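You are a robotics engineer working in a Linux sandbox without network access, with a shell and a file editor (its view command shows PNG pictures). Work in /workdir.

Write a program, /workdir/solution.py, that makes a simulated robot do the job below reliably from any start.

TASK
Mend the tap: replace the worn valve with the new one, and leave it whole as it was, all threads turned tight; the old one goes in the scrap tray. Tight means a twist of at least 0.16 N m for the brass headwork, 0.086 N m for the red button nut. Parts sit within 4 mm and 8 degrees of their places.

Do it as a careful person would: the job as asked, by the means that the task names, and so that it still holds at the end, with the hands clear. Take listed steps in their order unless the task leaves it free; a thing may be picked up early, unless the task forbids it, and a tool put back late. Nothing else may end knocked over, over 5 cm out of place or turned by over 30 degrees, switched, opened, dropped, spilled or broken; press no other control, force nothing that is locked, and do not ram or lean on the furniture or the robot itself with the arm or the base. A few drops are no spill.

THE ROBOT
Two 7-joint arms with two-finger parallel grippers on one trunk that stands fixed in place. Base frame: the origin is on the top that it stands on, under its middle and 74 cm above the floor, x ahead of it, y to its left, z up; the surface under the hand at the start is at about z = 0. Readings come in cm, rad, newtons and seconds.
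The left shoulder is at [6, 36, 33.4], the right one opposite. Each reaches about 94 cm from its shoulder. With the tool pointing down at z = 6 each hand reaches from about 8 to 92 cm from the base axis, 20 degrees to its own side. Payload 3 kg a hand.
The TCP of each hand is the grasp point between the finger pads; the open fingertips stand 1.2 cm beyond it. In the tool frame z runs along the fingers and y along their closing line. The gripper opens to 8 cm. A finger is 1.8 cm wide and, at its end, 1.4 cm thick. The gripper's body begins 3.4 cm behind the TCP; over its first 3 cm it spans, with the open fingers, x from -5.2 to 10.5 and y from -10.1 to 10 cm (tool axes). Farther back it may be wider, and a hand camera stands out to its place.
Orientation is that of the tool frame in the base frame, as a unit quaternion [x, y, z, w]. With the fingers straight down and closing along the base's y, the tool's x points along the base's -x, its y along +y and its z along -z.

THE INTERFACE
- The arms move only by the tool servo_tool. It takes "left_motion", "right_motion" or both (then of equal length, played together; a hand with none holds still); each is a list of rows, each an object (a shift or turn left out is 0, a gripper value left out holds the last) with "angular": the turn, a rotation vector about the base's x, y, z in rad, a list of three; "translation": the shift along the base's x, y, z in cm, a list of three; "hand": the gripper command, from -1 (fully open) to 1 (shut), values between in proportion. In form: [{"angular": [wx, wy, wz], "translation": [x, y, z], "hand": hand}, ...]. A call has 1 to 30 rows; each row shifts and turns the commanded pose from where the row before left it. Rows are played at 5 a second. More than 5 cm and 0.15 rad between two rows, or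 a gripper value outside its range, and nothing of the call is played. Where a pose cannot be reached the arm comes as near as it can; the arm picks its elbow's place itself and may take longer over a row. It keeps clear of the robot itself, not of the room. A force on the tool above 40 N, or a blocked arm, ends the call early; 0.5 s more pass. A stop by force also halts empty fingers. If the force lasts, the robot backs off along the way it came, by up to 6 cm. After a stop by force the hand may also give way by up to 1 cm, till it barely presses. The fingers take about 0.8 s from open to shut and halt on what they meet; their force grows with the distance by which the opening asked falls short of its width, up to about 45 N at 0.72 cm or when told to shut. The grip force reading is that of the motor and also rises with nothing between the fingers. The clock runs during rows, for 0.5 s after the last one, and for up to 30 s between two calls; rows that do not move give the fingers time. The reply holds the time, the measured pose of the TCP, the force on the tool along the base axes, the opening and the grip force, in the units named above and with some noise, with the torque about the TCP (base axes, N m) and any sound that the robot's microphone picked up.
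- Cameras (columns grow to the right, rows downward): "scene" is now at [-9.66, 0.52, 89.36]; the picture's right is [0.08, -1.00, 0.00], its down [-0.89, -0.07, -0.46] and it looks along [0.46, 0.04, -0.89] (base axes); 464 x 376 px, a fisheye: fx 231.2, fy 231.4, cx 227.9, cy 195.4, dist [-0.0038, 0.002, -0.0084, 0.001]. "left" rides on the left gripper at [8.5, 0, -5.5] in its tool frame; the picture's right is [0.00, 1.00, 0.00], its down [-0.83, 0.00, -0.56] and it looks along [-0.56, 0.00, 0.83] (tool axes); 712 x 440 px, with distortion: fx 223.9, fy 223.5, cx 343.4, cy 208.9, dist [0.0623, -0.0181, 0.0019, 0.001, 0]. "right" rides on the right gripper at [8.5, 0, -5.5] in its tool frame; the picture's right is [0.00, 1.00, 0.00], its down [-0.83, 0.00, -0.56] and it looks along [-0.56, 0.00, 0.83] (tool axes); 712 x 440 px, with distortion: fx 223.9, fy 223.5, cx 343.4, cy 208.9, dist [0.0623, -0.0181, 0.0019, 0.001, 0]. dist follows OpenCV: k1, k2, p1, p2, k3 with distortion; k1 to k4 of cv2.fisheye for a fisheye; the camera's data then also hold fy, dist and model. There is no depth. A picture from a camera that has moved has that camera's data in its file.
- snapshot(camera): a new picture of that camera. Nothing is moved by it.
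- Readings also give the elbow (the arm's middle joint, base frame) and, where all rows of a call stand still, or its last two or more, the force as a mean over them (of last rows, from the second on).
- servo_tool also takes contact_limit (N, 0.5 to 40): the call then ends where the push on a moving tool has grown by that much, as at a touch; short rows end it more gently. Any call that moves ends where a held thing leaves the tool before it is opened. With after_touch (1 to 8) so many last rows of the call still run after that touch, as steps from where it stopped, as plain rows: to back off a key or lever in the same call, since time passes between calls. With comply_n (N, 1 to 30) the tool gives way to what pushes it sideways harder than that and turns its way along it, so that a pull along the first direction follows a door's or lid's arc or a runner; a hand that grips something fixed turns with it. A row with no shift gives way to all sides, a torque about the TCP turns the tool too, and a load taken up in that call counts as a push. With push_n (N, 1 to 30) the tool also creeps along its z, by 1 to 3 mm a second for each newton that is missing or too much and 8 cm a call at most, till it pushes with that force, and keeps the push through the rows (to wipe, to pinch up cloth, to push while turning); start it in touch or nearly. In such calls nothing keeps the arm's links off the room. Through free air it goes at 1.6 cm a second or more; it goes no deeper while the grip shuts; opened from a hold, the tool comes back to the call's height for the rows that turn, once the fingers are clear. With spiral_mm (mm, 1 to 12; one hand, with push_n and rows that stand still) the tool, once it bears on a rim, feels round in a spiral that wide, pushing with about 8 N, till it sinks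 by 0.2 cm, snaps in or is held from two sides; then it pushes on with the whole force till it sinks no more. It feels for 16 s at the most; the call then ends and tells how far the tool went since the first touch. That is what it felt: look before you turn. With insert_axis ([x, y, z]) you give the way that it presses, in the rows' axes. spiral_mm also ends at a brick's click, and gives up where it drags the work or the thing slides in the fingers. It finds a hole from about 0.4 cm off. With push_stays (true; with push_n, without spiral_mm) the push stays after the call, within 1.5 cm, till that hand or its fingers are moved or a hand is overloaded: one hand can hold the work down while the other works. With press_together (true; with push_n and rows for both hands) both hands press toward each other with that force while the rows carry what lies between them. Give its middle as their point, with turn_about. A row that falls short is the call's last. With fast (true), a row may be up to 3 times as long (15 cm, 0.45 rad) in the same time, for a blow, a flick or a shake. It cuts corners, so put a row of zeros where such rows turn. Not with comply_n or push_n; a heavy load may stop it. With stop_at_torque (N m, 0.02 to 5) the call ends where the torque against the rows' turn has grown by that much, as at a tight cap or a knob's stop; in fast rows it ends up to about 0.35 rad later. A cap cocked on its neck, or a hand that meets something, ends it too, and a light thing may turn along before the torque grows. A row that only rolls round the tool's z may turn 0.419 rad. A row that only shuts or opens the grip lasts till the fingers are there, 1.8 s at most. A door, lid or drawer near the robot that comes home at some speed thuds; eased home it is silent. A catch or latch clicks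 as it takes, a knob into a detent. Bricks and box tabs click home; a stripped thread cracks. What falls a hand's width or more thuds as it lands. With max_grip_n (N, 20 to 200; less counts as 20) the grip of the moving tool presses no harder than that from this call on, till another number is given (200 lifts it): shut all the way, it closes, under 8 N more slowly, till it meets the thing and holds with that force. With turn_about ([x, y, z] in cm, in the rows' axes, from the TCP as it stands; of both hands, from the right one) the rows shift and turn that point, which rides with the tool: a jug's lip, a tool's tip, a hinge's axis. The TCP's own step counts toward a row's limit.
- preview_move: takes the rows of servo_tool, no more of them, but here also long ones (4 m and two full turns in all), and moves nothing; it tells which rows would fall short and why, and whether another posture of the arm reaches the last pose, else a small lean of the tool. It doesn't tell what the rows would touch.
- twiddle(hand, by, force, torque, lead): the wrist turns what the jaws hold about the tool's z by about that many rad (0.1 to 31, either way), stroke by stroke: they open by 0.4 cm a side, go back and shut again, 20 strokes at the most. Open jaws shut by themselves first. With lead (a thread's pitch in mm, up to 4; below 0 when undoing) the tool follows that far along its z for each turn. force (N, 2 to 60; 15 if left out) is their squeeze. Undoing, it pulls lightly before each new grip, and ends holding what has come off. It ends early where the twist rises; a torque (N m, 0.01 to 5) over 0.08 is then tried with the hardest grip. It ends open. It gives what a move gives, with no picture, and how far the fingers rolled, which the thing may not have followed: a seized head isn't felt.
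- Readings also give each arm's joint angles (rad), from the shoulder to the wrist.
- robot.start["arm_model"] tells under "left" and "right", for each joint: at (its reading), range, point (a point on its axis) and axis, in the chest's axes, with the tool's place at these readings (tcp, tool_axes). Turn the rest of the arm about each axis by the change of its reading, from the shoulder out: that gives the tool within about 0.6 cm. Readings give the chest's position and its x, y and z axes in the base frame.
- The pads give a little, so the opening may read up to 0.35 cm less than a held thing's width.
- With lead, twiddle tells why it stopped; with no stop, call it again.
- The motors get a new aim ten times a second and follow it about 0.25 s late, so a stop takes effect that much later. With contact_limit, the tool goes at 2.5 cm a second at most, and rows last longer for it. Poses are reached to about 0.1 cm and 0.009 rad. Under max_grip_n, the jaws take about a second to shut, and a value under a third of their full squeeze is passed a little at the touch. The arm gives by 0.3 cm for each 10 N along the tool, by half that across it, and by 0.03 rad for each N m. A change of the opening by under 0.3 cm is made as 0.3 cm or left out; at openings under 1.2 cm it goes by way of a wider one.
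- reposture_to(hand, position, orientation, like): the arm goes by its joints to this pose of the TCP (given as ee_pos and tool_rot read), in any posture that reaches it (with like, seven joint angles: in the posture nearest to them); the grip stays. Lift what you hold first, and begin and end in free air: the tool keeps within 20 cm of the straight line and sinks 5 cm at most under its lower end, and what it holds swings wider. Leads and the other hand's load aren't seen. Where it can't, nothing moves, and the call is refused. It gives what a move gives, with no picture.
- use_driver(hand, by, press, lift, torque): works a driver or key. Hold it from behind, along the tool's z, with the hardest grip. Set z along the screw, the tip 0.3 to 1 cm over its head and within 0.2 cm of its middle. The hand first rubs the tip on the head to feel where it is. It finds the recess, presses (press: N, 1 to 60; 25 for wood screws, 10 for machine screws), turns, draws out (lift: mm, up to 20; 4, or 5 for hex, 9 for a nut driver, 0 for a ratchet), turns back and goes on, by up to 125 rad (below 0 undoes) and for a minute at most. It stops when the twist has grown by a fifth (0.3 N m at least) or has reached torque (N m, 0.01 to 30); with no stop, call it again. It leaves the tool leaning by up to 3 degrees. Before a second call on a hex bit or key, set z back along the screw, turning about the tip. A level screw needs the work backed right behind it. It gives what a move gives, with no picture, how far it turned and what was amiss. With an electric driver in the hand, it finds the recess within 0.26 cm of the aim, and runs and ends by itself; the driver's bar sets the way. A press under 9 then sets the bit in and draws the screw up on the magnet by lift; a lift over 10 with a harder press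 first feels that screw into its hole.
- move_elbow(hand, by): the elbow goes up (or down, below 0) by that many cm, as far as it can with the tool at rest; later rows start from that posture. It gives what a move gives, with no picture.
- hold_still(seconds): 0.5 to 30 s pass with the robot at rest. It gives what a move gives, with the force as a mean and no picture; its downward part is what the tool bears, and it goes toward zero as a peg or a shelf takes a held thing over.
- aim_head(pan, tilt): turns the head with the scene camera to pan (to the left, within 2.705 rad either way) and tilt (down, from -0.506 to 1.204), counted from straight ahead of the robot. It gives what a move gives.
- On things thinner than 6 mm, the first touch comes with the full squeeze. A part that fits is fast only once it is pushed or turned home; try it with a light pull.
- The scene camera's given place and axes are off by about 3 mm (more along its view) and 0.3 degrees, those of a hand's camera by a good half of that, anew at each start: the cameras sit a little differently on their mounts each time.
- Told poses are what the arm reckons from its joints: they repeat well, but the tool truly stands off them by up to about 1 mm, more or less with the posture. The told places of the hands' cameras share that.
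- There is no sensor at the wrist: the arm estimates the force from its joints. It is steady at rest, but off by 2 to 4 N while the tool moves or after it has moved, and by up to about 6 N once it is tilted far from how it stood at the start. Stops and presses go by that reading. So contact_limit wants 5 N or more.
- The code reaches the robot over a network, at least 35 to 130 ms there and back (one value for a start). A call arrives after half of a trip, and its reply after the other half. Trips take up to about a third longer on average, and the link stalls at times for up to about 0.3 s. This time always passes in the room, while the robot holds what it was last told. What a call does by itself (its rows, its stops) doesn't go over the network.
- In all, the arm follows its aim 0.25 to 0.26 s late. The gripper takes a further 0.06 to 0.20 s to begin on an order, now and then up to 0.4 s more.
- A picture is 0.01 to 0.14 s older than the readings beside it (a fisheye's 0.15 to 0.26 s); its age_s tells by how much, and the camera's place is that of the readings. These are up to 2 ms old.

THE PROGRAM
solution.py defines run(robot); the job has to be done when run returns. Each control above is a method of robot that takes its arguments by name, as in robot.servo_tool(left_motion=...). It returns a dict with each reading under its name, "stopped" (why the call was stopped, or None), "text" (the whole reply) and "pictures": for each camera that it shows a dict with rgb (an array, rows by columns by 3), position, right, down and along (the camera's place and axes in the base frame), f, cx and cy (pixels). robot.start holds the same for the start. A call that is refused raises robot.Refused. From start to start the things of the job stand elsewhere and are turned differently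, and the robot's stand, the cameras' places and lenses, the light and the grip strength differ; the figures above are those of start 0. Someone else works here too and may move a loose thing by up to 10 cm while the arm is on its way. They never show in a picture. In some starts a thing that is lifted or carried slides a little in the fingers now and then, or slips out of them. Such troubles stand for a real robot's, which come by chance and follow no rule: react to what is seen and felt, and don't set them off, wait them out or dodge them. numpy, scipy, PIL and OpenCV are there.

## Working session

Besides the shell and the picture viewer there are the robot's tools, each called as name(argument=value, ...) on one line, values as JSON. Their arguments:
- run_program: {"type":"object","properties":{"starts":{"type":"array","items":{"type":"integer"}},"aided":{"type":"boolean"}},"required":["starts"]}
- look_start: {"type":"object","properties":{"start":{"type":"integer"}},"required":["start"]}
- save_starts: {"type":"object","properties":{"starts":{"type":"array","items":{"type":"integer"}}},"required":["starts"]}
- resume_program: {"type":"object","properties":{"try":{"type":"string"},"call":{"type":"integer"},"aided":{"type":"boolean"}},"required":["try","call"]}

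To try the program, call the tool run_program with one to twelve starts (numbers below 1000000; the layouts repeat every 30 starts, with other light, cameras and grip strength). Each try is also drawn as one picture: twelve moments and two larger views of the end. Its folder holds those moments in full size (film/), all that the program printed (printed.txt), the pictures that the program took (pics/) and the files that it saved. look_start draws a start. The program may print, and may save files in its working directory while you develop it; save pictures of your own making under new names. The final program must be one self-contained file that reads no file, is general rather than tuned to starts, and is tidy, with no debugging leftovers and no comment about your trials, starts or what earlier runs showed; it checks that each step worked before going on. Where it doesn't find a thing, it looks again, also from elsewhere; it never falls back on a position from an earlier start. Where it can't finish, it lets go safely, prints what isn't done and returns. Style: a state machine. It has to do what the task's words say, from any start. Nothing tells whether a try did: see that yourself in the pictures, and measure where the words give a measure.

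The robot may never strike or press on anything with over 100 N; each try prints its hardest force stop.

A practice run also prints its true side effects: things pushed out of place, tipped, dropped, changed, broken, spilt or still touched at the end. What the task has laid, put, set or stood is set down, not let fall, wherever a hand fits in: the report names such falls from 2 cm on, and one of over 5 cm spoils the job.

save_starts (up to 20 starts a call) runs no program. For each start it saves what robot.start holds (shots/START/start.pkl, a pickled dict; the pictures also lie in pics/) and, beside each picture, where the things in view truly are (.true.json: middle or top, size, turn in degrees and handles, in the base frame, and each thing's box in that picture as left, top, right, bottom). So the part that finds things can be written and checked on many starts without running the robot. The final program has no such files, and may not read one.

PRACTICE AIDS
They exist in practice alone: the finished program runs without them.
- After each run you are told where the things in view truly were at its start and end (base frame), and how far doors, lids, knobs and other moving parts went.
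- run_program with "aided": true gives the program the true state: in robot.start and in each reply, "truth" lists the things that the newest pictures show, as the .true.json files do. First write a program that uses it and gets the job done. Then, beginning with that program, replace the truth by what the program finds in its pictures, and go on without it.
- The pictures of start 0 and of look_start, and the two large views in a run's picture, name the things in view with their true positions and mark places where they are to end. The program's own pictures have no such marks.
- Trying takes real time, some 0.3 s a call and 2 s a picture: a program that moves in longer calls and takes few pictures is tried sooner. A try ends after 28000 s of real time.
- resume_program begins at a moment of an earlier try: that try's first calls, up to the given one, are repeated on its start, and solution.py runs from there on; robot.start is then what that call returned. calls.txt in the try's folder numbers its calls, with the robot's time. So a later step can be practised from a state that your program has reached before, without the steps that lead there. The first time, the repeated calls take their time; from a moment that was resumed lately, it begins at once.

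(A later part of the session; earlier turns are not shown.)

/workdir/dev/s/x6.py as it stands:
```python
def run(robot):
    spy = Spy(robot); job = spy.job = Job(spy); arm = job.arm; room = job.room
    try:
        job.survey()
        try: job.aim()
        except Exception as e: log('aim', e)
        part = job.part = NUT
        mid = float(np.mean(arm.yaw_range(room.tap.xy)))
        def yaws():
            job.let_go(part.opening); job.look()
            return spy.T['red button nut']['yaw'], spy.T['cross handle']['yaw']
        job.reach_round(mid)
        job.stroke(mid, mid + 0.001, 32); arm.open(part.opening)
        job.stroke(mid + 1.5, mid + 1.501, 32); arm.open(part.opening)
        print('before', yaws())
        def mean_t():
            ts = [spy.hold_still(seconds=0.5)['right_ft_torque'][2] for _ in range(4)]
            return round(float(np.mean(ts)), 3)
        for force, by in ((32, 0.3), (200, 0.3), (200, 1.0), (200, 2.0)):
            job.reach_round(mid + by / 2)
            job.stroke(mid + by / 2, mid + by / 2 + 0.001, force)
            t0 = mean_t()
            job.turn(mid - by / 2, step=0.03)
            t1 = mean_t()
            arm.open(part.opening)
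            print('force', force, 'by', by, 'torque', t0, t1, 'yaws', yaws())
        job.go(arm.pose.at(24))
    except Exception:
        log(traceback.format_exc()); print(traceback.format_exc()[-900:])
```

```bash
cd /workdir && grep -l " S " runs/*/log.txt | head; for f in $(grep -l " S loosen" runs/*/log.txt); do echo $f; grep -E " S |yaw0" $f | cut -c1-220; done | head -80
```

```text
runs/027_start18/log.txt
runs/027_start33/log.txt
runs/027_start44/log.txt
runs/027_start5/log.txt
runs/027_start7/log.txt
runs/028_start18/log.txt
runs/028_start33/log.txt
runs/028_start44/log.txt
runs/028_start5/log.txt
runs/028_start7/log.txt
runs/027_start18/log.txt
   yaw0 [19.5, 9.0, 12.3] yaw -112.0 tilt 0
   S loosen force 200 g 47.1 push 0 Fz 1.9 z 3.59 3.73 by 1.0 twist [-0.01, -0.03, -0.07]  yaw -82.0 tilt 0 []
   S loosen force 200 g 47.2 push 0 Fz 0.6 z 3.7 3.69 by 0.5 twist [-0.03, -0.04, -0.04]  yaw -53.0 tilt 0 []
   S tighten force 22 g 22.1 push 0 Fz 2.5 z 3.54 3.63 by -2.2 twist [-0.03, -0.02, -0.03]  yaw -102.0 tilt 0 []
   S tighten force 30 g 26.1 push 0 Fz 1.0 z 3.6 3.67 by -0.8 twist [-0.02, -0.03, -0.02]  yaw -105.0 tilt 0 []
   S tighten force 200 g 47.0 push 0 Fz 2.4 z 3.6 3.68 by -0.8 twist [0.16, 0.13, 0.14]  yaw -112.0 tilt 0 []
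   S tighten force 200 g 47.4 push 0 Fz 2.8 z 3.58 3.71 by -1.6 twist [0.05, 0.03, 0.01]  yaw -112.0 tilt 0 []
   S tighten force 200 g 47.3 push 0 Fz 3.4 z 3.48 3.55 by -0.8 twist [0.16, 0.16, 0.14]  yaw -112.0 tilt 0 []
   S tighten force 200 g 46.5 push 10 Fz 10.7 z 3.52 3.46 by -0.8 twist [0.28, 0.27, 0.24]  yaw -112.0 tilt 0 []
   S tighten force 200 g 47.0 push 20 Fz 17.0 z 3.4 3.44 by -0.8 twist [0.21, 0.19, 0.21]  yaw -112.0 tilt 0 []
   S loosen force 200 g 47.0 push 20 Fz 22.1 z 3.46 3.45 by 0.6 twist [-0.18, -0.14, -0.16]  yaw -93.0 tilt 0 []
   S loosen force 200 g 47.2 push 0 Fz -0.1 z 3.69 3.73 by 1.0 twist [-0.01, -0.03, -0.01]  yaw -35.0 tilt 0 []
   S loosen force 200 g 47.0 push 0 Fz 0.3 z 3.58 3.6 by 0.5 twist [-0.02, 0.04, 0.03]  yaw -6.0 tilt 0 []
   S tighten force 22 g 24.0 push 0 Fz 0.6 z 3.6 3.63 by -2.2 twist [-0.08, -0.12, -0.13]  yaw -98.0 tilt 0 []
   S tighten force 30 g 26.8 push 0 Fz 0.1 z 3.53 3.61 by -0.8 twist [0.01, -0.05, -0.03]  yaw -105.0 tilt 0 []
   S tighten force 200 g 46.9 push 0 Fz 2.3 z 3.62 3.71 by -0.8 twist [0.13, 0.11, 0.11]  yaw -112.0 tilt 0 []
   S tighten force 200 g 47.2 push 0 Fz 2.5 z 3.71 3.77 by -1.6 twist [0.05, 0.05, 0.03]  yaw -112.0 tilt 0 []
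   S tighten force 200 g 47.1 push 0 Fz 2.8 z 3.5 3.55 by -0.8 twist [0.27, 0.24, 0.21]  yaw -112.0 tilt 0 []
runs/027_start33/log.txt
   yaw0 [25.5, 15.9, 12.3] yaw -17.0 tilt 0
   S loosen force 200 g 40.9 push 0 Fz 3.3 z 3.59 3.63 by 1.0 twist [-0.03, -0.06, -0.05] ] yaw 36.0 tilt 0 []
   S loosen force 200 g 41.1 push 0 Fz 0.2 z 3.64 3.64 by 0.5 twist [0.04, 0.05, 0.05] ] yaw 65.0 tilt 0 []
   S tighten force 22 g 18.6 push 0 Fz -0.5 z 3.64 3.71 by -2.2 twist [-0.16, -0.15, -0.15] ] yaw -1.0 tilt 0 []
   S tighten force 30 g 23.4 push 0 Fz 3.2 z 3.69 3.71 by -0.8 twist [0.04, 0.03, 0.02] ] yaw -15.0 tilt 0 []
   S tighten force 200 g 40.5 push 0 Fz 1.1 z 3.6 3.65 by -0.8 twist [0.01, -0.01, -0.03] ] yaw -17.0 tilt 0 []
   S tighten force 200 g 40.7 push 0 Fz 4.1 z 3.57 3.68 by -1.6 twist [0.25, 0.25, 0.23] ] yaw -17.0 tilt 0 []
runs/027_start44/log.txt
   yaw0 [29.3, 20.8, 12.3] yaw -66.0 tilt 0
   S loosen force 200 g 47.5 push 0 Fz 3.1 z 3.59 3.72 by 1.0 twist [-0.19, -0.19, -0.18] ] yaw -44.0 tilt 0 []
   S loosen force 200 g 47.8 push 0 Fz 1.7 z 3.58 3.73 by 0.5 twist [0.02, 0.01, 0.0] ] yaw -15.0 tilt 0 []
   S tighten force 22 g 22.2 push 0 Fz 1.5 z 3.58 3.7 by -2.2 twist [-0.14, -0.14, -0.15] ] yaw -56.0 tilt 0 []
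   S tighten force 30 g 26.6 push 0 Fz 2.3 z 3.59 3.7 by -0.8 twist [-0.05, -0.06, -0.07] ] yaw -56.0 tilt 0 []
   S tighten force 200 g 48.0 push 0 Fz 2.7 z 3.67 3.7 by -0.8 twist [0.11, 0.12, 0.11] ] yaw -66.0 tilt 0 []
   S tighten force 200 g 47.9 push 0 Fz 3.2 z 3.61 3.74 by -1.6 twist [0.31, 0.31, 0.24] ] yaw -66.0 tilt 0 []
   S tighten force 200 g 47.9 push 0 Fz 2.0 z 3.42 3.54 by -0.8 twist [0.2, 0.18, 0.14] ] yaw -66.0 tilt 0 []
   S tighten force 200 g 48.0 push 10 Fz 10.1 z 3.4 3.43 by -0.8 twist [0.16, 0.14, 0.11] ] yaw -66.0 tilt 0 []
   S tighten force 200 g 47.9 push 20 Fz 18.4 z 3.49 3.44 by -0.8 twist [0.22, 0.16, 0.16] ] yaw -66.0 tilt 0 []
runs/027_start5/log.txt
   yaw0 [23.7, 16.6, 12.3] yaw -70.0 tilt 0
   S loosen force 200 g 49.7 push 0 Fz 2.9 z 3.61 3.69 by 1.0 twist [0.0, -0.01, -0.01] ] yaw -40.0 tilt 0 []
   S loosen force 200 g 50.1 push 0 Fz 3.6 z 3.71 3.72 by 0.5 twist [-0.02, -0.03, -0.03] ] yaw -8.0 tilt 0 []
   S tighten force 22 g 19.7 push 0 Fz 2.8 z 3.58 3.65 by -2.2 twist [0.01, 0.01, 0.03] ] yaw -56.0 tilt 0 []
   S tighten force 30 g 30.7 push 0 Fz -1.5 z 3.6 3.78 by -0.8 twist [0.04, 0.04, 0.04] ] yaw -57.0 tilt 0 []
   S tighten force 200 g 49.6 push 0 Fz 3.0 z 3.64 3.71 by -0.8 twist [0.42, 0.42, 0.38] ] yaw -70.0 tilt 0 []
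   S tighten force 200 g 49.8 push 0 Fz 3.1 z 3.52 3.7 by -1.6 twist [0.09, 0.09, 0.1] ] yaw -70.0 tilt 0 []
   S tighten force 200 g 50.3 push 0 Fz 2.4 z 3.47 3.56 by -0.8 twist [0.34, 0.34, 0.28] ] yaw -70.0 tilt 0 []
   S tighten force 200 g 50.3 push 10 Fz 9.3 z 3.43 3.46 by -0.8 twist [0.3, 0.26, 0.23] ] yaw -70.0 tilt 0 []
   S tighten force 200 g 49.9 push 20 Fz 19.7 z 3.43 3.44 by -0.8 twist [0.27, 0.3, 0.25] ] yaw -70.0 tilt 0 []
   S loosen force 200 g 50.0 push 20 Fz 19.1 z 3.39 3.46 by 0.6 twist [-0.18, -0.16, -0.12] ] yaw -51.0 tilt 0 []
   S loosen force 200 g 50.4 push 0 Fz 2.6 z 3.62 3.65 by 1.0 twist [-0.02, -0.03, -0.02] ] yaw 6.0 tilt 0 []
   S loosen force 200 g 50.0 push 0 Fz 0.1 z 3.58 3.6 by 0.5 twist [0.0, 0.0, 0.03] ] yaw 35.0 tilt 0 []
   S tighten force 22 g 20.8 push 0 Fz 1.5 z 3.59 3.7 by -2.2 twist [0.34, 0.31, 0.3] ] yaw -57.0 tilt 0 []
   S tighten force 30 g 31.0 push 0 Fz 3.1 z 3.57 3.7 by -0.8 twist [0.16, 0.15, 0.15] ] yaw -59.0 tilt 0 []
   S tighten force 200 g 49.7 push 0 Fz 2.9 z 3.59 3.72 by -0.8 twist [0.3, 0.32, 0.26] ] yaw -70.0 tilt 0 []
   S tighten force 200 g 50.2 push 0 Fz 3.8 z 3.57 3.74 by -1.6 twist [-0.06, -0.07, -0.08] ] yaw -70.0 tilt 0 []
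   S tighten force 200 g 50.1 push 0 Fz 3.4 z 3.42 3.67 by -0.8 twist [0.29, 0.27, 0.26] ] yaw -70.0 tilt 0 []
runs/027_start7/log.txt
   yaw0 [22.9, 15.9, 12.3] yaw -138.0 tilt 0
   S loosen force 200 g 40.3 push 0 Fz -0.9 z 3.56 3.61 by 1.0 twist [0.02, 0.01, 0.0] ] yaw -83.0 tilt 0 []
   S loosen force 200 g 39.4 push 0 Fz 4.5 z 3.55 3.63 by 0.5 twist [0.01, 0.0, 0.0] ] yaw -54.0 tilt 0 []
   S tighten force 22 g 19.2 push 0 Fz 0.5 z 3.59 3.64 by -2.2 twist [0.08, 0.07, 0.07] ] yaw -127.0 tilt 0 []
   S tighten force 30 g 26.9 push 0 Fz 2.2 z 3.68 3.67 by -0.8 twist [0.24, 0.22, 0.22] ] yaw -130.0 tilt 0 []
   S tighten force 200 g 40.2 push 0 Fz 1.1 z 3.52 3.68 by -0.8 twist [0.01, 0.01, -0.01] ] yaw -138.0 tilt 0 []
   S tighten force 200 g 39.9 push 0 Fz 2.4 z 3.62 3.71 by -1.6 twist [0.18, 0.17, 0.15] ] yaw -138.0 tilt 0 []
   S tighten force 200 g 39.8 push 0 Fz 2.3 z 3.42 3.52 by -0.8 twist [-0.06, -0.06, -0.06] ] yaw -138.0 tilt 0 []
   S tighten force 200 g 39.9 push 10 Fz 9.7 z 3.46 3.43 by -0.8 twist [0.04, -0.05, -0.05] ] yaw -138.0 tilt 0 []
   S tighten force 200 g 39.9 push 20 Fz 18.9 z 3.48 3.43 by -0.8 twist [0.02, 0.01, 0.0] ] yaw -138.0 tilt 0 []
   S loosen force 200 g 40.1 push 20 Fz 21.5 z 3.45 3.42 by 0.6 twist [-0.26, -0.23, -0.23] ] yaw -137.0 tilt 0 []
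   S loosen force 200 g 40.3 push 0 Fz -0.7 z 3.63 3.65 by 1.0 twist [0.02, -0.01, -0.03] ] yaw -83.0 tilt 0 []
   S loosen force 200 g 39.5 push 0 Fz 0.6 z 3.52 3.55 by 0.5 twist [0.02, 0.03, 0.02] ] yaw -54.0 tilt 0 []
   S tighten force 22 g 20.0 push 0 Fz 2.2 z 3.65 3.7 by -2.2 twist [0.04, 0.0, -0.01] ] yaw -128.0 tilt 0 []
   S tighten force 30 g 26.4 push 0 Fz 1.6 z 3.67 3.69 by -0.8 twist [0.22, 0.19, 0.16] ] yaw -130.0 tilt 0 []
   S tighten force 200 g 40.0 push 0 Fz 2.8 z 3.58 3.66 by -0.8 twist [-0.02, -0.04, -0.06] ] yaw -138.0 tilt 0 []
   S tighten force 200 g 39.9 push 0 Fz 2.2 z 3.58 3.7 by -1.6 twist [0.18, 0.16, 0.16] ] yaw -138.0 tilt 0 []
   S tighten force 200 g 39.9 push 0 Fz -0.2 z 3.46 3.56 by -0.8 twist [0.0, -0.02, -0.02] ] yaw -138.0 tilt 0 []
runs/028_start18/log.txt
   yaw0 [19.5, 9.0, 15.6] yaw -112.0 tilt 0
   S loosen force 200 g 47.1 by 2.4 {} got 2.4 (24.0, -112.0) []
   S twiddle 32 0.1 the twist at the wrist rose to the torque asked for ['fingers rolled: 1.798', 'strokes: 3'] (-119.0, -112.0)
```

```bash
cd /workdir && grep -E "^      \. " runs/050_start148/log.txt | tail -75 | cut -c1-170
```

```text
      .  862.7 hold_ 0  {'seconds': 0.5} [23.81, 21.64, 16.56] F [-0.5, 0.9, 1.0] T -0.26 w 1.79 q [0.8, 0.4, 0.5, 2.0, -0.3, 0.8, -0.4] 
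      .  863.8 hold_ 0  {'seconds': 0.5} [23.81, 21.64, 16.56] F [-0.5, 1.0, 1.0] T -0.27 w 1.79 q [0.8, 0.4, 0.5, 2.0, -0.3, 0.8, -0.4] 
      .  864.7 servo 1 [0.275]  [23.81, 21.64, 16.55] F [-0.4, 0.9, 0.9] T -0.31 w 2.91 q [0.8, 0.4, 0.5, 2.0, -0.3, 0.8, -0.4] 
      .  865.5 servo 1   [23.81, 21.64, 16.55] F [-0.4, 0.8, 0.7] T -0.31 w 2.91 q [0.8, 0.4, 0.5, 2.0, -0.3, 0.8, -0.4] 
      .  866.2 servo 1 [0.275]  [23.81, 21.64, 16.55] F [-0.4, 0.8, 0.9] T -0.32 w 2.91 q [0.8, 0.4, 0.5, 2.0, -0.3, 0.8, -0.4] 
      .  867.0 servo 1   [23.82, 21.61, 17.79] F [-1.5, 0.0, -0.1] T -0.46 w 2.91 q [0.7, 0.4, 0.6, 2.0, -0.3, 0.8, -0.4] 
      .  867.8 servo 1   [23.8, 21.59, 18.46] F [-1.0, -0.3, 0.5] T -0.34 w 2.91 q [0.7, 0.4, 0.6, 2.0, -0.3, 0.8, -0.4] 
      .  869.0 servo 3   [23.83, 21.68, 18.52] F [-2.1, 0.4, -0.6] T -0.28 w 2.91 q [0.7, 0.4, 0.6, 2.0, -0.3, 0.8, -0.7] 
      .  871.1 servo 1 [1.0]  [23.83, 21.67, 18.51] F [-2.2, 0.6, -0.7] T -0.27 w 0.0 q [0.7, 0.4, 0.6, 2.0, -0.3, 0.8, -0.7] 
      .  872.1 servo 2  {'contact_limit': 7} [23.83, 21.67, 17.98] F [-1.7, -0.3, -0.5] T -0.05 w 0.0 q [0.7, 0.4, 0.6, 2.0, -0.3, 0.8, -0.7] 
      .  874.0 servo 8  {'contact_limit': 6} [23.83, 21.67, 17.45] F [-1.9, 0.0, 1.0] T 0.01 w 0.0 q [0.7, 0.4, 0.6, 2.0, -0.3, 0.8, -0.7] stopped in row 7 (right hand): 
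      .  874.7 servo 1   [23.8, 21.68, 17.65] F [-1.8, 0.0, -0.1] T -0.22 w 0.0 q [0.7, 0.4, 0.6, 2.0, -0.3, 0.8, -0.7] 
      .  875.9 servo 1 [0.275]  [23.8, 21.68, 17.65] F [-1.8, 0.1, -0.1] T -0.23 w 2.91 q [0.7, 0.4, 0.6, 2.0, -0.3, 0.8, -0.7] 
      .  877.0 servo 3  {'contact_limit': 9} [23.83, 21.69, 16.51] F [-1.1, 0.5, 1.0] T -0.13 w 2.91 q [0.7, 0.5, 0.6, 2.0, -0.3, 0.8, -0.7] 
      .  878.0 servo 1 [1.0] {'max_grip_n': 200} [23.8, 21.67, 16.52] F [-2.1, -1.0, 1.3] T -0.11 w 1.74 q [0.7, 0.5, 0.6, 2.0, -0.3, 0.8, -0.7] 
      .  879.0 hold_ 0  {'seconds': 0.5} [23.8, 21.67, 16.52] F [-2.4, -1.0, 1.3] T -0.1 w 1.74 q [0.7, 0.5, 0.6, 2.0, -0.3, 0.8, -0.7] 
      .  880.1 hold_ 0  {'seconds': 0.5} [23.8, 21.67, 16.52] F [-2.6, -0.9, 1.2] T -0.11 w 1.74 q [0.7, 0.5, 0.6, 2.0, -0.3, 0.8, -0.7] 
      .  881.1 hold_ 0  {'seconds': 0.5} [23.8, 21.67, 16.53] F [-2.6, -0.9, 1.3] T -0.11 w 1.74 q [0.7, 0.5, 0.6, 2.0, -0.3, 0.8, -0.7] 
      .  882.2 hold_ 0  {'seconds': 0.5} [23.8, 21.67, 16.53] F [-2.7, -0.8, 1.3] T -0.12 w 1.74 q [0.7, 0.5, 0.6, 2.0, -0.3, 0.8, -0.7] 
      .  884.8 servo 10   [23.8, 21.67, 16.53] F [-1.0, -0.5, 0.7] T 0.13 w 1.77 q [0.8, 0.4, 0.5, 2.0, -0.3, 0.8, -0.4] 
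      .  885.8 hold_ 0  {'seconds': 0.5} [23.8, 21.67, 16.53] F [-1.2, -0.1, 0.7] T 0.06 w 1.77 q [0.8, 0.4, 0.5, 2.0, -0.3, 0.8, -0.4] 
      .  886.9 hold_ 0  {'seconds': 0.5} [23.8, 21.67, 16.53] F [-1.1, -0.1, 0.7] T 0.0 w 1.77 q [0.8, 0.4, 0.5, 2.0, -0.3, 0.8, -0.4] 
      .  887.9 hold_ 0  {'seconds': 0.5} [23.8, 21.67, 16.53] F [-1.1, 0.1, 0.7] T -0.04 w 1.77 q [0.8, 0.4, 0.5, 2.0, -0.3, 0.8, -0.4] 
      .  889.0 hold_ 0  {'seconds': 0.5} [23.8, 21.67, 16.53] F [-1.4, -0.2, 0.7] T -0.05 w 1.77 q [0.8, 0.4, 0.5, 2.0, -0.3, 0.8, -0.4] 
      .  889.9 servo 1 [0.275]  [23.83, 21.67, 16.52] F [-1.1, -0.2, 0.5] T -0.17 w 2.86 q [0.8, 0.4, 0.5, 2.0, -0.3, 0.8, -0.4] 
      .  890.7 servo 1   [23.83, 21.67, 16.52] F [-1.2, -0.4, 0.5] T -0.15 w 2.86 q [0.8, 0.4, 0.5, 2.0, -0.3, 0.8, -0.4] 
      .  891.4 servo 1 [0.275]  [23.83, 21.67, 16.52] F [-1.0, -0.3, 0.5] T -0.16 w 2.86 q [0.8, 0.4, 0.5, 2.0, -0.3, 0.8, -0.4] 
      .  892.2 servo 1   [23.85, 21.64, 17.74] F [-1.7, 0.0, -0.1] T -0.39 w 2.86 q [0.8, 0.4, 0.5, 2.0, -0.3, 0.8, -0.4] 
      .  893.0 servo 1   [23.84, 21.64, 18.46] F [-0.9, -0.7, -0.1] T -0.39 w 2.86 q [0.7, 0.4, 0.6, 2.0, -0.3, 0.8, -0.4] 
      .  894.6 servo 5 [1.0]  [23.86, 21.63, 18.51] F [-2.1, 0.0, -0.2] T -0.37 w 0.0 q [0.6, 0.4, 0.7, 2.0, -0.4, 0.8, -1.0] 
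      .  895.5 servo 2  {'contact_limit': 7} [23.82, 21.64, 17.99] F [-1.8, 0.2, 0.4] T -0.05 w 0.0 q [0.7, 0.4, 0.7, 2.0, -0.4, 0.8, -1.0] 
      .  897.3 servo 8  {'contact_limit': 6} [23.84, 21.68, 17.44] F [-2.5, 0.2, 0.8] T -0.01 w 0.0 q [0.7, 0.4, 0.6, 2.0, -0.4, 0.8, -1.0] stopped in row 6 (right hand):
      .  898.0 servo 1   [23.84, 21.68, 17.63] F [-2.3, -0.2, -0.6] T -0.27 w 0.0 q [0.7, 0.4, 0.7, 2.0, -0.4, 0.8, -1.0] 
      .  899.2 servo 1 [0.275]  [23.84, 21.69, 17.62] F [-2.4, -0.2, -0.5] T -0.27 w 2.91 q [0.7, 0.4, 0.7, 2.0, -0.4, 0.8, -1.0] 
      .  900.4 servo 3  {'contact_limit': 9} [23.85, 21.65, 16.48] F [-1.1, -0.6, 0.5] T -0.17 w 2.91 q [0.7, 0.5, 0.6, 2.0, -0.4, 0.8, -1.0] 
      .  901.3 servo 1 [1.0] {'max_grip_n': 200} [23.85, 21.64, 16.51] F [-1.2, -0.9, 1.7] T -0.14 w 1.77 q [0.7, 0.5, 0.6, 2.0, -0.4, 0.8, -1.0] 
      .  902.4 hold_ 0  {'seconds': 0.5} [23.85, 21.64, 16.51] F [-1.4, -1.0, 1.9] T -0.15 w 1.77 q [0.7, 0.5, 0.6, 2.0, -0.4, 0.8, -1.0] 
      .  903.4 hold_ 0  {'seconds': 0.5} [23.85, 21.64, 16.51] F [-1.5, -1.2, 2.0] T -0.15 w 1.77 q [0.7, 0.5, 0.6, 2.0, -0.4, 0.8, -1.0] 
      .  904.5 hold_ 0  {'seconds': 0.5} [23.85, 21.64, 16.51] F [-1.2, -0.9, 1.7] T -0.14 w 1.77 q [0.7, 0.5, 0.6, 2.0, -0.4, 0.8, -1.0] 
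      .  905.5 hold_ 0  {'seconds': 0.5} [23.85, 21.64, 16.52] F [-1.2, -1.1, 1.8] T -0.15 w 1.77 q [0.7, 0.5, 0.6, 2.0, -0.4, 0.8, -1.0] 
      .  912.1 servo 30   [23.81, 21.7, 16.53] F [-0.9, 0.6, 0.2] T 0.05 w 1.74 q [0.8, 0.4, 0.5, 2.0, -0.3, 0.8, -0.2] 
      .  913.4 servo 4   [23.81, 21.69, 16.53] F [-2.0, 0.2, -0.5] T 0.15 w 1.77 q [0.8, 0.4, 0.5, 2.0, -0.3, 0.8, -0.1] 
      .  914.5 hold_ 0  {'seconds': 0.5} [23.81, 21.69, 16.53] F [-2.1, -0.1, -0.5] T 0.04 w 1.77 q [0.8, 0.4, 0.5, 2.0, -0.3, 0.8, -0.1] 
      .  915.5 hold_ 0  {'seconds': 0.5} [23.81, 21.69, 16.53] F [-2.0, 0.1, -0.5] T -0.01 w 1.77 q [0.8, 0.4, 0.5, 2.0, -0.3, 0.8, -0.1] 
      .  916.6 hold_ 0  {'seconds': 0.5} [23.81, 21.69, 16.53] F [-2.1, 0.0, -0.4] T 0.0 w 1.77 q [0.8, 0.4, 0.5, 2.0, -0.3, 0.8, -0.1] 
      .  917.6 hold_ 0  {'seconds': 0.5} [23.81, 21.69, 16.53] F [-2.1, 0.1, -0.6] T -0.01 w 1.77 q [0.8, 0.4, 0.5, 2.0, -0.3, 0.8, -0.1] 
      .  918.6 servo 1 [0.275]  [23.81, 21.69, 16.52] F [-2.2, 0.0, -0.5] T -0.08 w 2.86 q [0.8, 0.4, 0.5, 2.0, -0.3, 0.8, -0.1] 
      .  919.4 servo 1   [23.81, 21.69, 16.52] F [-2.2, 0.0, -0.5] T -0.08 w 2.86 q [0.8, 0.4, 0.5, 2.0, -0.3, 0.8, -0.1] 
      .  920.1 servo 1 [0.275]  [23.81, 21.69, 16.52] F [-2.2, 0.1, -0.5] T -0.08 w 2.86 q [0.8, 0.4, 0.5, 2.0, -0.3, 0.8, -0.1] 
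      .  920.9 servo 1   [23.83, 21.65, 17.78] F [-1.5, -0.2, -1.0] T -0.22 w 2.86 q [0.8, 0.4, 0.5, 2.0, -0.3, 0.8, -0.1] 
      .  921.7 servo 1   [23.79, 21.62, 18.55] F [-0.9, 0.0, -0.5] T -0.41 w 2.86 q [0.8, 0.4, 0.5, 2.0, -0.2, 0.8, -0.1] 
      .  923.1 servo 4   [23.87, 21.61, 18.52] F [-0.5, -1.6, -0.6] T -0.22 w 2.86 q [0.6, 0.5, 0.7, 2.0, -0.4, 0.8, -1.5] 
      .  924.1 servo 1 [1.0]  [23.91, 21.69, 18.51] F [-0.6, -1.0, -0.8] T -0.17 w 0.0 q [0.6, 0.5, 0.7, 2.0, -0.4, 0.8, -1.5] 
      .  925.0 servo 2  {'contact_limit': 7} [23.81, 21.68, 17.97] F [-0.9, -0.2, 0.7] T -0.21 w 0.0 q [0.6, 0.5, 0.7, 2.0, -0.4, 0.8, -1.5] 
      .  927.1 servo 8  {'contact_limit': 6} [23.81, 21.73, 17.45] F [-1.7, 0.9, 1.5] T -0.22 w 0.0 q [0.6, 0.5, 0.7, 2.0, -0.4, 0.8, -1.5] stopped in row 8 (right hand):
      .  927.9 servo 1   [23.9, 21.62, 17.68] F [-3.0, 0.7, -0.1] T -0.35 w 0.0 q [0.6, 0.5, 0.7, 2.0, -0.4, 0.8, -1.5] 
      .  929.3 servo 1 [0.275]  [23.81, 21.63, 17.67] F [-2.7, 0.5, -0.2] T -0.31 w 2.91 q [0.6, 0.5, 0.7, 2.0, -0.4, 0.8, -1.5] 
      .  930.4 servo 3  {'contact_limit': 9} [23.83, 21.67, 16.51] F [-1.7, 1.1, -0.4] T -0.16 w 2.91 q [0.6, 0.5, 0.7, 2.0, -0.4, 0.8, -1.4] 
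      .  931.4 servo 1 [1.0] {'max_grip_n': 200} [23.79, 21.64, 16.51] F [-2.4, -0.9, 0.4] T -0.18 w 1.77 q [0.6, 0.5, 0.7, 2.0, -0.4, 0.8, -1.4] 
      .  932.4 hold_ 0  {'seconds': 0.5} [23.79, 21.64, 16.51] F [-2.4, -0.6, -0.1] T -0.17 w 1.77 q [0.6, 0.5, 0.7, 2.0, -0.4, 0.8, -1.4] 
      .  933.5 hold_ 0  {'seconds': 0.5} [23.8, 21.64, 16.51] F [-2.4, -0.6, -0.3] T -0.17 w 1.77 q [0.6, 0.5, 0.7, 2.0, -0.4, 0.8, -1.4] 
      .  934.5 hold_ 0  {'seconds': 0.5} [23.8, 21.64, 16.51] F [-2.4, -0.6, -0.3] T -0.18 w 1.77 q [0.6, 0.5, 0.7, 2.0, -0.4, 0.8, -1.4] 
      .  935.6 hold_ 0  {'seconds': 0.5} [23.8, 21.64, 16.51] F [-2.4, -0.6, -0.3] T -0.18 w 1.77 q [0.6, 0.5, 0.7, 2.0, -0.4, 0.8, -1.4] 
      .  942.1 servo 30   [23.8, 21.65, 16.55] F [-0.7, 1.1, 0.6] T 0.07 w 1.77 q [0.7, 0.4, 0.6, 2.0, -0.3, 0.8, -0.6] 
      .  948.7 servo 30   [23.82, 21.65, 16.55] F [-1.6, -1.0, -0.4] T -0.09 w 1.77 q [0.9, 0.4, 0.4, 2.0, -0.2, 0.8, 0.2] 
      .  950.6 servo 7   [23.82, 21.65, 16.55] F [-1.9, -0.4, 0.1] T -0.14 w 1.74 q [0.9, 0.4, 0.4, 2.0, -0.2, 0.8, 0.4] 
      .  951.7 hold_ 0  {'seconds': 0.5} [23.82, 21.65, 16.55] F [-1.5, -0.2, -0.3] T -0.2 w 1.74 q [0.9, 0.4, 0.4, 2.0, -0.2, 0.8, 0.4] 
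      .  952.9 hold_ 0  {'seconds': 0.5} [23.81, 21.65, 16.55] F [-1.7, -0.1, -0.4] T -0.24 w 1.74 q [0.9, 0.4, 0.4, 2.0, -0.2, 0.8, 0.4] 
      .  953.9 hold_ 0  {'seconds': 0.5} [23.81, 21.65, 16.55] F [-1.6, -0.1, -0.1] T -0.27 w 1.74 q [0.9, 0.4, 0.4, 2.0, -0.2, 0.8, 0.4] 
      .  955.0 hold_ 0  {'seconds': 0.5} [23.81, 21.65, 16.55] F [-1.5, 0.0, -0.3] T -0.28 w 1.74 q [0.9, 0.4, 0.4, 2.0, -0.2, 0.8, 0.4] 
      .  955.9 servo 1 [0.275]  [23.81, 21.65, 16.54] F [-1.6, 0.1, -0.3] T -0.26 w 2.94 q [0.9, 0.4, 0.4, 2.0, -0.2, 0.8, 0.4] 
      .  956.7 servo 1   [23.82, 21.64, 16.54] F [-1.8, 0.1, -0.3] T -0.26 w 2.94 q [0.9, 0.4, 0.4, 2.0, -0.2, 0.8, 0.4] 
      .  957.4 servo 1 [0.275]  [23.82, 21.65, 16.54] F [-1.8, 0.2, -0.2] T -0.26 w 2.94 q [0.9, 0.4, 0.4, 2.0, -0.2, 0.8, 0.4] 
      .  958.2 servo 1   [23.84, 21.67, 17.78] F [-0.9, -0.2, -1.7] T -0.49 w 2.94 q [0.9, 0.4, 0.4, 2.0, -0.2, 0.8, 0.4] 
      .  959.2 servo 2   [23.85, 21.63, 21.29] F [-0.2, 0.2, 1.3] T -0.23 w 2.94 q [0.9, 0.3, 0.4, 2.0, -0.2, 0.9, 0.4] 
```

```bash
cd /workdir && for f in runs/028_start*/log.txt; do echo $f; grep -E " S |yaw0" $f | sed -e 's/the twist at the wrist rose to the torque asked for/TWIST/' | cut -c1-130; done; cat runs/050_start148/printed.txt | head -5; grep -i -E "heard|sound|crack" runs/050_start148/log.txt | head
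```

```text
runs/028_start18/log.txt
   yaw0 [19.5, 9.0, 15.6] yaw -112.0 tilt 0
   S loosen force 200 g 47.1 by 2.4 {} got 2.4 (24.0, -112.0) []
   S twiddle 32 0.1 TWIST ['fingers rolled: 1.798', 'strokes: 3'] (-119.0, -112.0)
   S loosen force 200 g 47.3 by 2.4 {} got 2.4 (20.0, -112.0) []
   S twiddle 32 0.13 TWIST ['fingers rolled: 1.78', 'strokes: 3'] (-121.0, -112.0)
   S loosen force 200 g 47.3 by 2.4 {} got 2.4 (18.0, -112.0) []
   S tighten force 32 g 30.9 by -4.0 {'stop_at_torque': 0.12} got -0.27 (2.0, -112.0) []
   S tighten force 32 g 31.0 by -4.0 {'stop_at_torque': 0.12} got -0.28 (-14.0, -112.0) []
   S tighten force 32 g 30.9 by -1.5 {} got -1.5 (-100.0, -112.0) []
   S tighten force 32 g 25.7 by -1.5 {} got -1.5 (-127.0, -112.0) []
   S tighten force 32 g 27.7 by -4.5 {} got -4.5 (-135.0, -112.0) []
   S tighten force 200 g 46.7 by -1.5 {} got -1.5 (-146.0, -112.0) []
   S tighten force 200 g 46.8 by -1.5 {} got -1.5 (-148.0, -112.0) []
   S tighten force 200 g 47.1 by -4.5 {} got -4.5 (-155.0, -113.0) []
   S tighten force 200 g 46.1 by -4.5 {} got -4.5 (-158.0, -113.0) []
runs/028_start33/log.txt
   yaw0 [25.5, 15.9, 15.6] yaw -17.0 tilt 0
   S loosen force 200 g 41.2 by 2.4 {} got 2.4 (121.0, -17.0) []
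   S twiddle 32 0.1 TWIST ['fingers rolled: 2.496', 'strokes: 4'] (-16.0, -17.0)
   S loosen force 200 g 41.0 by 2.4 {} got 2.4 (122.0, -17.0) []
   S twiddle 32 0.13 TWIST ['fingers rolled: 2.513', 'strokes: 4'] (-22.0, -17.0)
   S loosen force 200 g 41.0 by 2.4 {} got 2.4 (115.0, -17.0) []
   S tighten force 32 g 31.9 by -4.0 {'stop_at_torque': 0.12} got -0.12 (108.0, -17.0) []
   S tighten force 32 g 30.5 by -4.0 {'stop_at_torque': 0.12} got -0.08 (103.0, -17.0) []
   S tighten force 32 g 31.3 by -1.5 {} got -1.5 (17.0, -17.0) []
   S tighten force 32 g 32.8 by -1.5 {} got -1.5 (-41.0, -17.0) []
   S tighten force 32 g 32.4 by -4.5 {} got -4.5 (-47.0, -17.0) []
   S tighten force 200 g 41.2 by -1.5 {} got -1.5 (-56.0, -17.0) []
   S tighten force 200 g 41.0 by -1.5 {} got -1.5 (-57.0, -17.0) []
   S tighten force 200 g 41.3 by -4.5 {} got -4.5 (-60.0, -17.0) []
   S tighten force 200 g 41.0 by -4.5 {} got -4.5 (-62.0, -18.0) []
runs/028_start44/log.txt
   yaw0 [29.3, 20.8, 15.6] yaw -66.0 tilt 0
   S loosen force 200 g 48.3 by 2.4 {} got 2.4 (71.0, -66.0) []
   S twiddle 32 0.1 TWIST ['fingers rolled: 1.78', 'strokes: 3'] (-67.0, -66.0)
   S loosen force 200 g 48.3 by 2.4 {} got 2.4 (71.0, -66.0) []
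   S twiddle 32 0.13 TWIST ['fingers rolled: 2.496', 'strokes: 4'] (-77.0, -66.0)
   S loosen force 200 g 47.8 by 2.4 {} got 2.4 (54.0, -66.0) []
   S tighten force 32 g 27.0 by -4.0 {'stop_at_torque': 0.12} got -2.27 (-68.0, -66.0) []
   S tighten force 32 g 28.3 by -4.0 {'stop_at_torque': 0.12} got -0.05 (-72.0, -66.0) []
   S tighten force 32 g 27.5 by -1.5 {} got -1.5 (-88.0, -67.0) []
   S tighten force 32 g 27.6 by -1.5 {} got -1.5 (-88.0, -67.0) []
   S tighten force 32 g 27.7 by -4.5 {} got -4.5 (-90.0, -67.0) []
   S tighten force 200 g 48.0 by -1.5 {} got -1.5 (-107.0, -67.0) []
   S tighten force 200 g 48.1 by -1.5 {} got -1.5 (-109.0, -67.0) []
   S tighten force 200 g 47.6 by -4.5 {} got -4.5 (-111.0, -67.0) []
   S tighten force 200 g 48.5 by -4.5 {} got -4.5 (-113.0, -67.0) []
runs/028_start5/log.txt
   yaw0 [23.7, 16.6, 15.6] yaw -70.0 tilt 0
   S loosen force 200 g 50.2 by 2.4 {} got 2.4 (67.0, -70.0) []
   S twiddle 32 0.1 TWIST ['fingers rolled: 1.78', 'strokes: 3'] (-70.0, -70.0)
   S loosen force 200 g 50.1 by 2.4 {} got 2.4 (67.0, -70.0) []
   S twiddle 32 0.13 TWIST ['fingers rolled: 1.798', 'strokes: 3'] (-70.0, -70.0)
   S loosen force 200 g 50.3 by 2.4 {} got 2.4 (67.0, -70.0) []
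   S tighten force 32 g 27.4 by -4.0 {'stop_at_torque': 0.12} got -0.11 (60.0, -70.0) []
   S tighten force 32 g 27.5 by -4.0 {'stop_at_torque': 0.12} got -0.12 (55.0, -70.0) []
   S tighten force 32 g 27.3 by -1.5 {} got -1.5 (-31.0, -70.0) []
   S tighten force 32 g 27.0 by -1.5 {} got -1.5 (-88.0, -70.0) []
   S tighten force 32 g 31.4 by -4.5 {} got -4.5 (-92.0, -70.0) []
   S tighten force 200 g 49.7 by -1.5 {} got -1.5 (-112.0, -70.0) []
   S tighten force 200 g 49.7 by -1.5 {} got -1.5 (-114.0, -70.0) []
   S tighten force 200 g 50.0 by -4.5 {} got -4.5 (-116.0, -70.0) []
   S tighten force 200 g 49.9 by -4.5 {} got -4.5 (-119.0, -70.0) []
runs/028_start7/log.txt
   yaw0 [22.9, 15.9, 15.6] yaw -138.0 tilt 0
   S loosen force 200 g 39.8 by 2.4 {} got 2.4 (0.0, -138.0) []
   S twiddle 32 0.1 TWIST ['fingers rolled: 1.798', 'strokes: 3'] (-136.0, -138.0)
   S loosen force 200 g 40.3 by 2.4 {} got 2.4 (2.0, -138.0) []
   S twiddle 32 0.13 TWIST ['fingers rolled: 2.513', 'strokes: 4'] (-149.0, -138.0)
   S loosen force 200 g 39.9 by 2.4 {} got 2.4 (-13.0, -138.0) []
   S tighten force 32 g 31.8 by -4.0 {'stop_at_torque': 0.12} got -0.17 (-22.0, -138.0) []
   S tighten force 32 g 29.6 by -4.0 {'stop_at_torque': 0.12} got -2.69 (-156.0, -138.0) []
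   S tighten force 32 g 30.9 by -1.5 {} got -1.5 (-162.0, -138.0) []
   S tighten force 32 g 29.9 by -1.5 {} got -1.5 (-163.0, -138.0) []
   S tighten force 32 g 31.4 by -4.5 {} got -4.5 (-169.0, -138.0) []
   S tighten force 200 g 40.0 by -1.5 {} got -1.5 (-172.0, -138.0) []
   S tighten force 200 g 39.7 by -1.5 {} got -1.5 (-173.0, -138.0) []
   S tighten force 200 g 40.2 by -4.5 {} got -4.5 (-178.0, -139.0) []
   S tighten force 200 g 39.8 by -4.5 {} got -4.5 (180.0, -139.0) []
before (76.0, -70.0)
force 32 by 0.3 torque -0.122 -0.26 yaws (76.0, -70.0)
force 200 by 0.3 torque -0.11 -0.008 yaws (64.0, -70.0)
force 200 by 1.0 torque -0.147 0.005 yaws (48.0, -70.0)
force 200 by 2.0 torque -0.175 -0.247 yaws (43.0, -71.0)
```

```bash
cd /workdir && sed -i 's/        job.go(arm.pose.at(24))/        job.rest()/; s/spy.hold_still(seconds=0.5)\[.right_ft_torque.\]\[2\] for _ in range(4)/arm.reading["right_grip_force"]/' dev/s/x6.py && grep -n "ts = " dev/s/x6.py && dev/mk2.sh z_dev.py x6.py; for s in 144 145 146 147 149; do tail -1 runs/049_start$s/calls.txt; done
```

```text
19:            ts = [arm.reading["right_grip_force"]]
1695 /workdir/solution.py
553 844.2 s servo_tool
544 828.5 s servo_tool
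559 826.9 s servo_tool
747 1110.8 s servo_tool
680 1016.9 s servo_tool
```

run_program(starts=[148,145], aided=true)

```text
start 148: the program ran to its end; ended at 141 s after 103 calls; force stops 0; side effects: none; picture: runs/051_start148/film.png
truly, at the start (base frame, cm): pillar tap middle [22.4, 21.1, 4.8], turned -69.0 degrees; new valve middle [32.0, 37.0, 2.6], turned -90.0 degrees; bell cover middle [23.8, 21.7, 11.0], turned -69.0 degrees; black spindle collar middle [23.8, 21.7, 13.1], turned -69.0 degrees; cross handle middle [23.8, 21.7, 14.4], turned -69.0 degrees; red button nut middle [23.8, 21.7, 15.6], turned -69.0 degrees; scrap top [33.0, -18.7, 0.4], turned -104.0 degrees; tap leaflet middle [54.2, 52.2, 13.3], turned -94.0 degrees; spares board middle [32.0, 37.0, 0.5], turned -90.0 degrees; orange t-shirt middle [64.3, 13.9, 3.6], its own corners (two of the hem, then the upper outer ends) [[56.4, 13.5, 0.5], [63.6, 14.3, 0.5], [69.2, 4.1, 0.5], [58.8, 21.6, 0.5]], the middle of its top edge [72.7, 11.6, 0.9], 21% lying open; white washing tub middle [64.0, 13.0, 4.5], turned -90.0 degrees
truly, at the end (base frame, cm): pillar tap middle [22.4, 21.1, 4.8], turned -69.0 degrees; new valve middle [32.0, 37.0, 2.6], turned -90.0 degrees; bell cover middle [23.8, 21.7, 11.0], turned -69.0 degrees; black spindle collar middle [23.8, 21.7, 13.1], turned -69.0 degrees; cross handle middle [23.8, 21.7, 14.4], turned -69.0 degrees; red button nut middle [23.8, 21.7, 15.6], turned -108.0 degrees; scrap top [33.0, -18.7, 0.4], turned -104.0 degrees; scrap tray middle [33.0, -18.7, 1.3], turned -104.0 degrees; tap leaflet middle [54.2, 52.2, 13.3], turned -94.0 degrees; white washing tub middle [64.0, 13.0, 4.5], turned -90.0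 degrees; orange t-shirt middle [64.3, 13.9, 3.6], its own corners (two of the hem, then the upper outer ends) [[56.4, 13.5, 0.5], [63.6, 14.3, 0.5], [69.2, 4.1, 0.5], [58.8, 21.6, 0.5]], the middle of its top edge [72.7, 11.6, 0.9], 21% lying open
before (-69.0, -69.0)
force 32 by 0.3 torque 29.3 28.9 yaws (-85.0, -69.0)
force 200 by 0.3 torque 51.3 51.0 yaws (-88.0, -69.0)
force 200 by 1.0 torque 50.4 51.1 yaws (-105.0, -69.0)
force 200 by 2.0 torque 50.9 50.3 yaws (-108.0, -69.0)

start 145: the program ran to its end; ended at 140 s after 100 calls; force stops 0; side effects: none; picture: runs/051_start145/film.png
truly, at the start (base frame, cm): pillar tap middle [17.9, 5.2, 4.8], turned -120.0 degrees; bell cover middle [19.2, 4.5, 11.0], turned -120.0 degrees; cross handle middle [19.2, 4.5, 14.4], turned -120.0 degrees; scrap top [28.4, -25.1, 0.4], turned -77.0 degrees; tap leaflet middle [48.2, 44.1, 13.3], turned -89.0 degrees
truly, at the end (base frame, cm): pillar tap middle [17.9, 5.2, 4.8], turned -120.0 degrees; new valve middle [27.0, 27.0, 2.6], turned -90.0 degrees; bell cover middle [19.2, 4.5, 11.0], turned -120.0 degrees; black spindle collar middle [19.2, 4.5, 13.1], turned -120.0 degrees; cross handle middle [19.2, 4.5, 14.4], turned -121.0 degrees; red button nut middle [19.2, 4.5, 15.6], turned -152.0 degrees; scrap top [28.4, -25.1, 0.4], turned -77.0 degrees; scrap tray middle [28.4, -25.1, 1.3], turned -77.0 degrees; orange t-shirt middle [59.3, 3.9, 3.6], its own corners (two of the hem, then the upper outer ends) [[51.4, 3.5, 0.5], [58.6, 4.3, 0.5], [64.2, -5.9, 0.5], [53.8, 11.6, 0.5]], the middle of its top edge [67.7, 1.6, 0.9], 21% lying open; white washing tub middle [59.0, 3.0, 4.5], turned -90.0 degrees; tap leaflet middle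 [48.2, 44.1, 13.3], turned -89.0 degrees
before (-120.0, -120.0)
force 32 by 0.3 torque 29.0 27.9 yaws (-126.0, -120.0)
force 200 by 0.3 torque 43.8 43.8 yaws (-137.0, -120.0)
force 200 by 1.0 torque 44.0 44.3 yaws (-144.0, -121.0)
force 200 by 2.0 torque 43.7 43.7 yaws (-152.0, -121.0)
```

```bash
cd /workdir && tail -c 300 solution.py && ls runs | tail -4
```

```text
            job.turn(mid - by / 2, step=0.03)
            t1 = mean_t()
            arm.open(part.opening)
            print('force', force, 'by', by, 'torque', t0, t1, 'yaws', yaws())
        job.rest()
    except Exception:
        log(traceback.format_exc()); print(traceback.format_exc()[-900:])
049_start166
050_start148
051_start145
051_start148
```

resume_program(try="049_start145", call=544, aided=true)

```text
start 145: the program ran to its end; ended at 839 s after 15 calls; force stops 0; side effects: tp valve old was dropped, not set down; picture: runs/052_start145/film.png
truly, at the start (base frame, cm): pillar tap middle [17.9, 5.2, 4.8], turned -120.0 degrees; bell cover middle [19.2, 4.5, 11.0], turned -120.0 degrees; cross handle middle [19.2, 4.5, 14.4], turned -120.0 degrees; scrap top [28.4, -25.1, 0.4], turned -77.0 degrees; tap leaflet middle [48.2, 44.1, 13.3], turned -89.0 degrees
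truly, at the end (base frame, cm): pillar tap middle [17.9, 5.2, 4.8], turned -120.0 degrees; bell cover middle [43.3, -25.4, 1.5], turned -151.0 degrees; black spindle collar middle [19.2, 4.5, 12.5], turned -150.0 degrees; cross handle middle [19.2, 4.5, 14.4], turned -163.0 degrees; brass headwork middle [19.2, 4.5, 12.3], turned 18.0 degrees; red button nut middle [33.1, -3.5, 0.6], turned -74.0 degrees; worn valve middle [27.2, -18.1, 1.7], turned -144.0 degrees; scrap top [28.4, -25.1, 0.4], turned -77.0 degrees; spares board middle [27.0, 27.0, 0.5], turned -90.0 degrees; orange t-shirt middle [59.3, 3.9, 3.6], its own corners (two of the hem, then the upper outer ends) [[51.4, 3.5, 0.5], [58.6, 4.3, 0.5], [64.2, -5.9, 0.5], [53.8, 11.6, 0.5]], the middle of its top edge [67.7, 1.6, 0.9], 21% lying open; tap leaflet middle [48.2, 44.1, 13.3], turned -89.0 degrees; white washing tub middle [59.0, 3.0, 4.5], turned -90.0 degrees
Traceback (most recent call last):
  File "solution.py", line 1670, in run
    job.survey()
    ~~~~~~~~~~^^
  File "solution.py", line 1630, in state
    try: out = plain(self, *a, **k)
               ~~~~~^^^^^^^^^^^^^^^
  File "solution.py", line 857, in survey
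    raise Trouble('the tap is not to be seen')
<run_path>.Trouble: the tap is not to be seen
```

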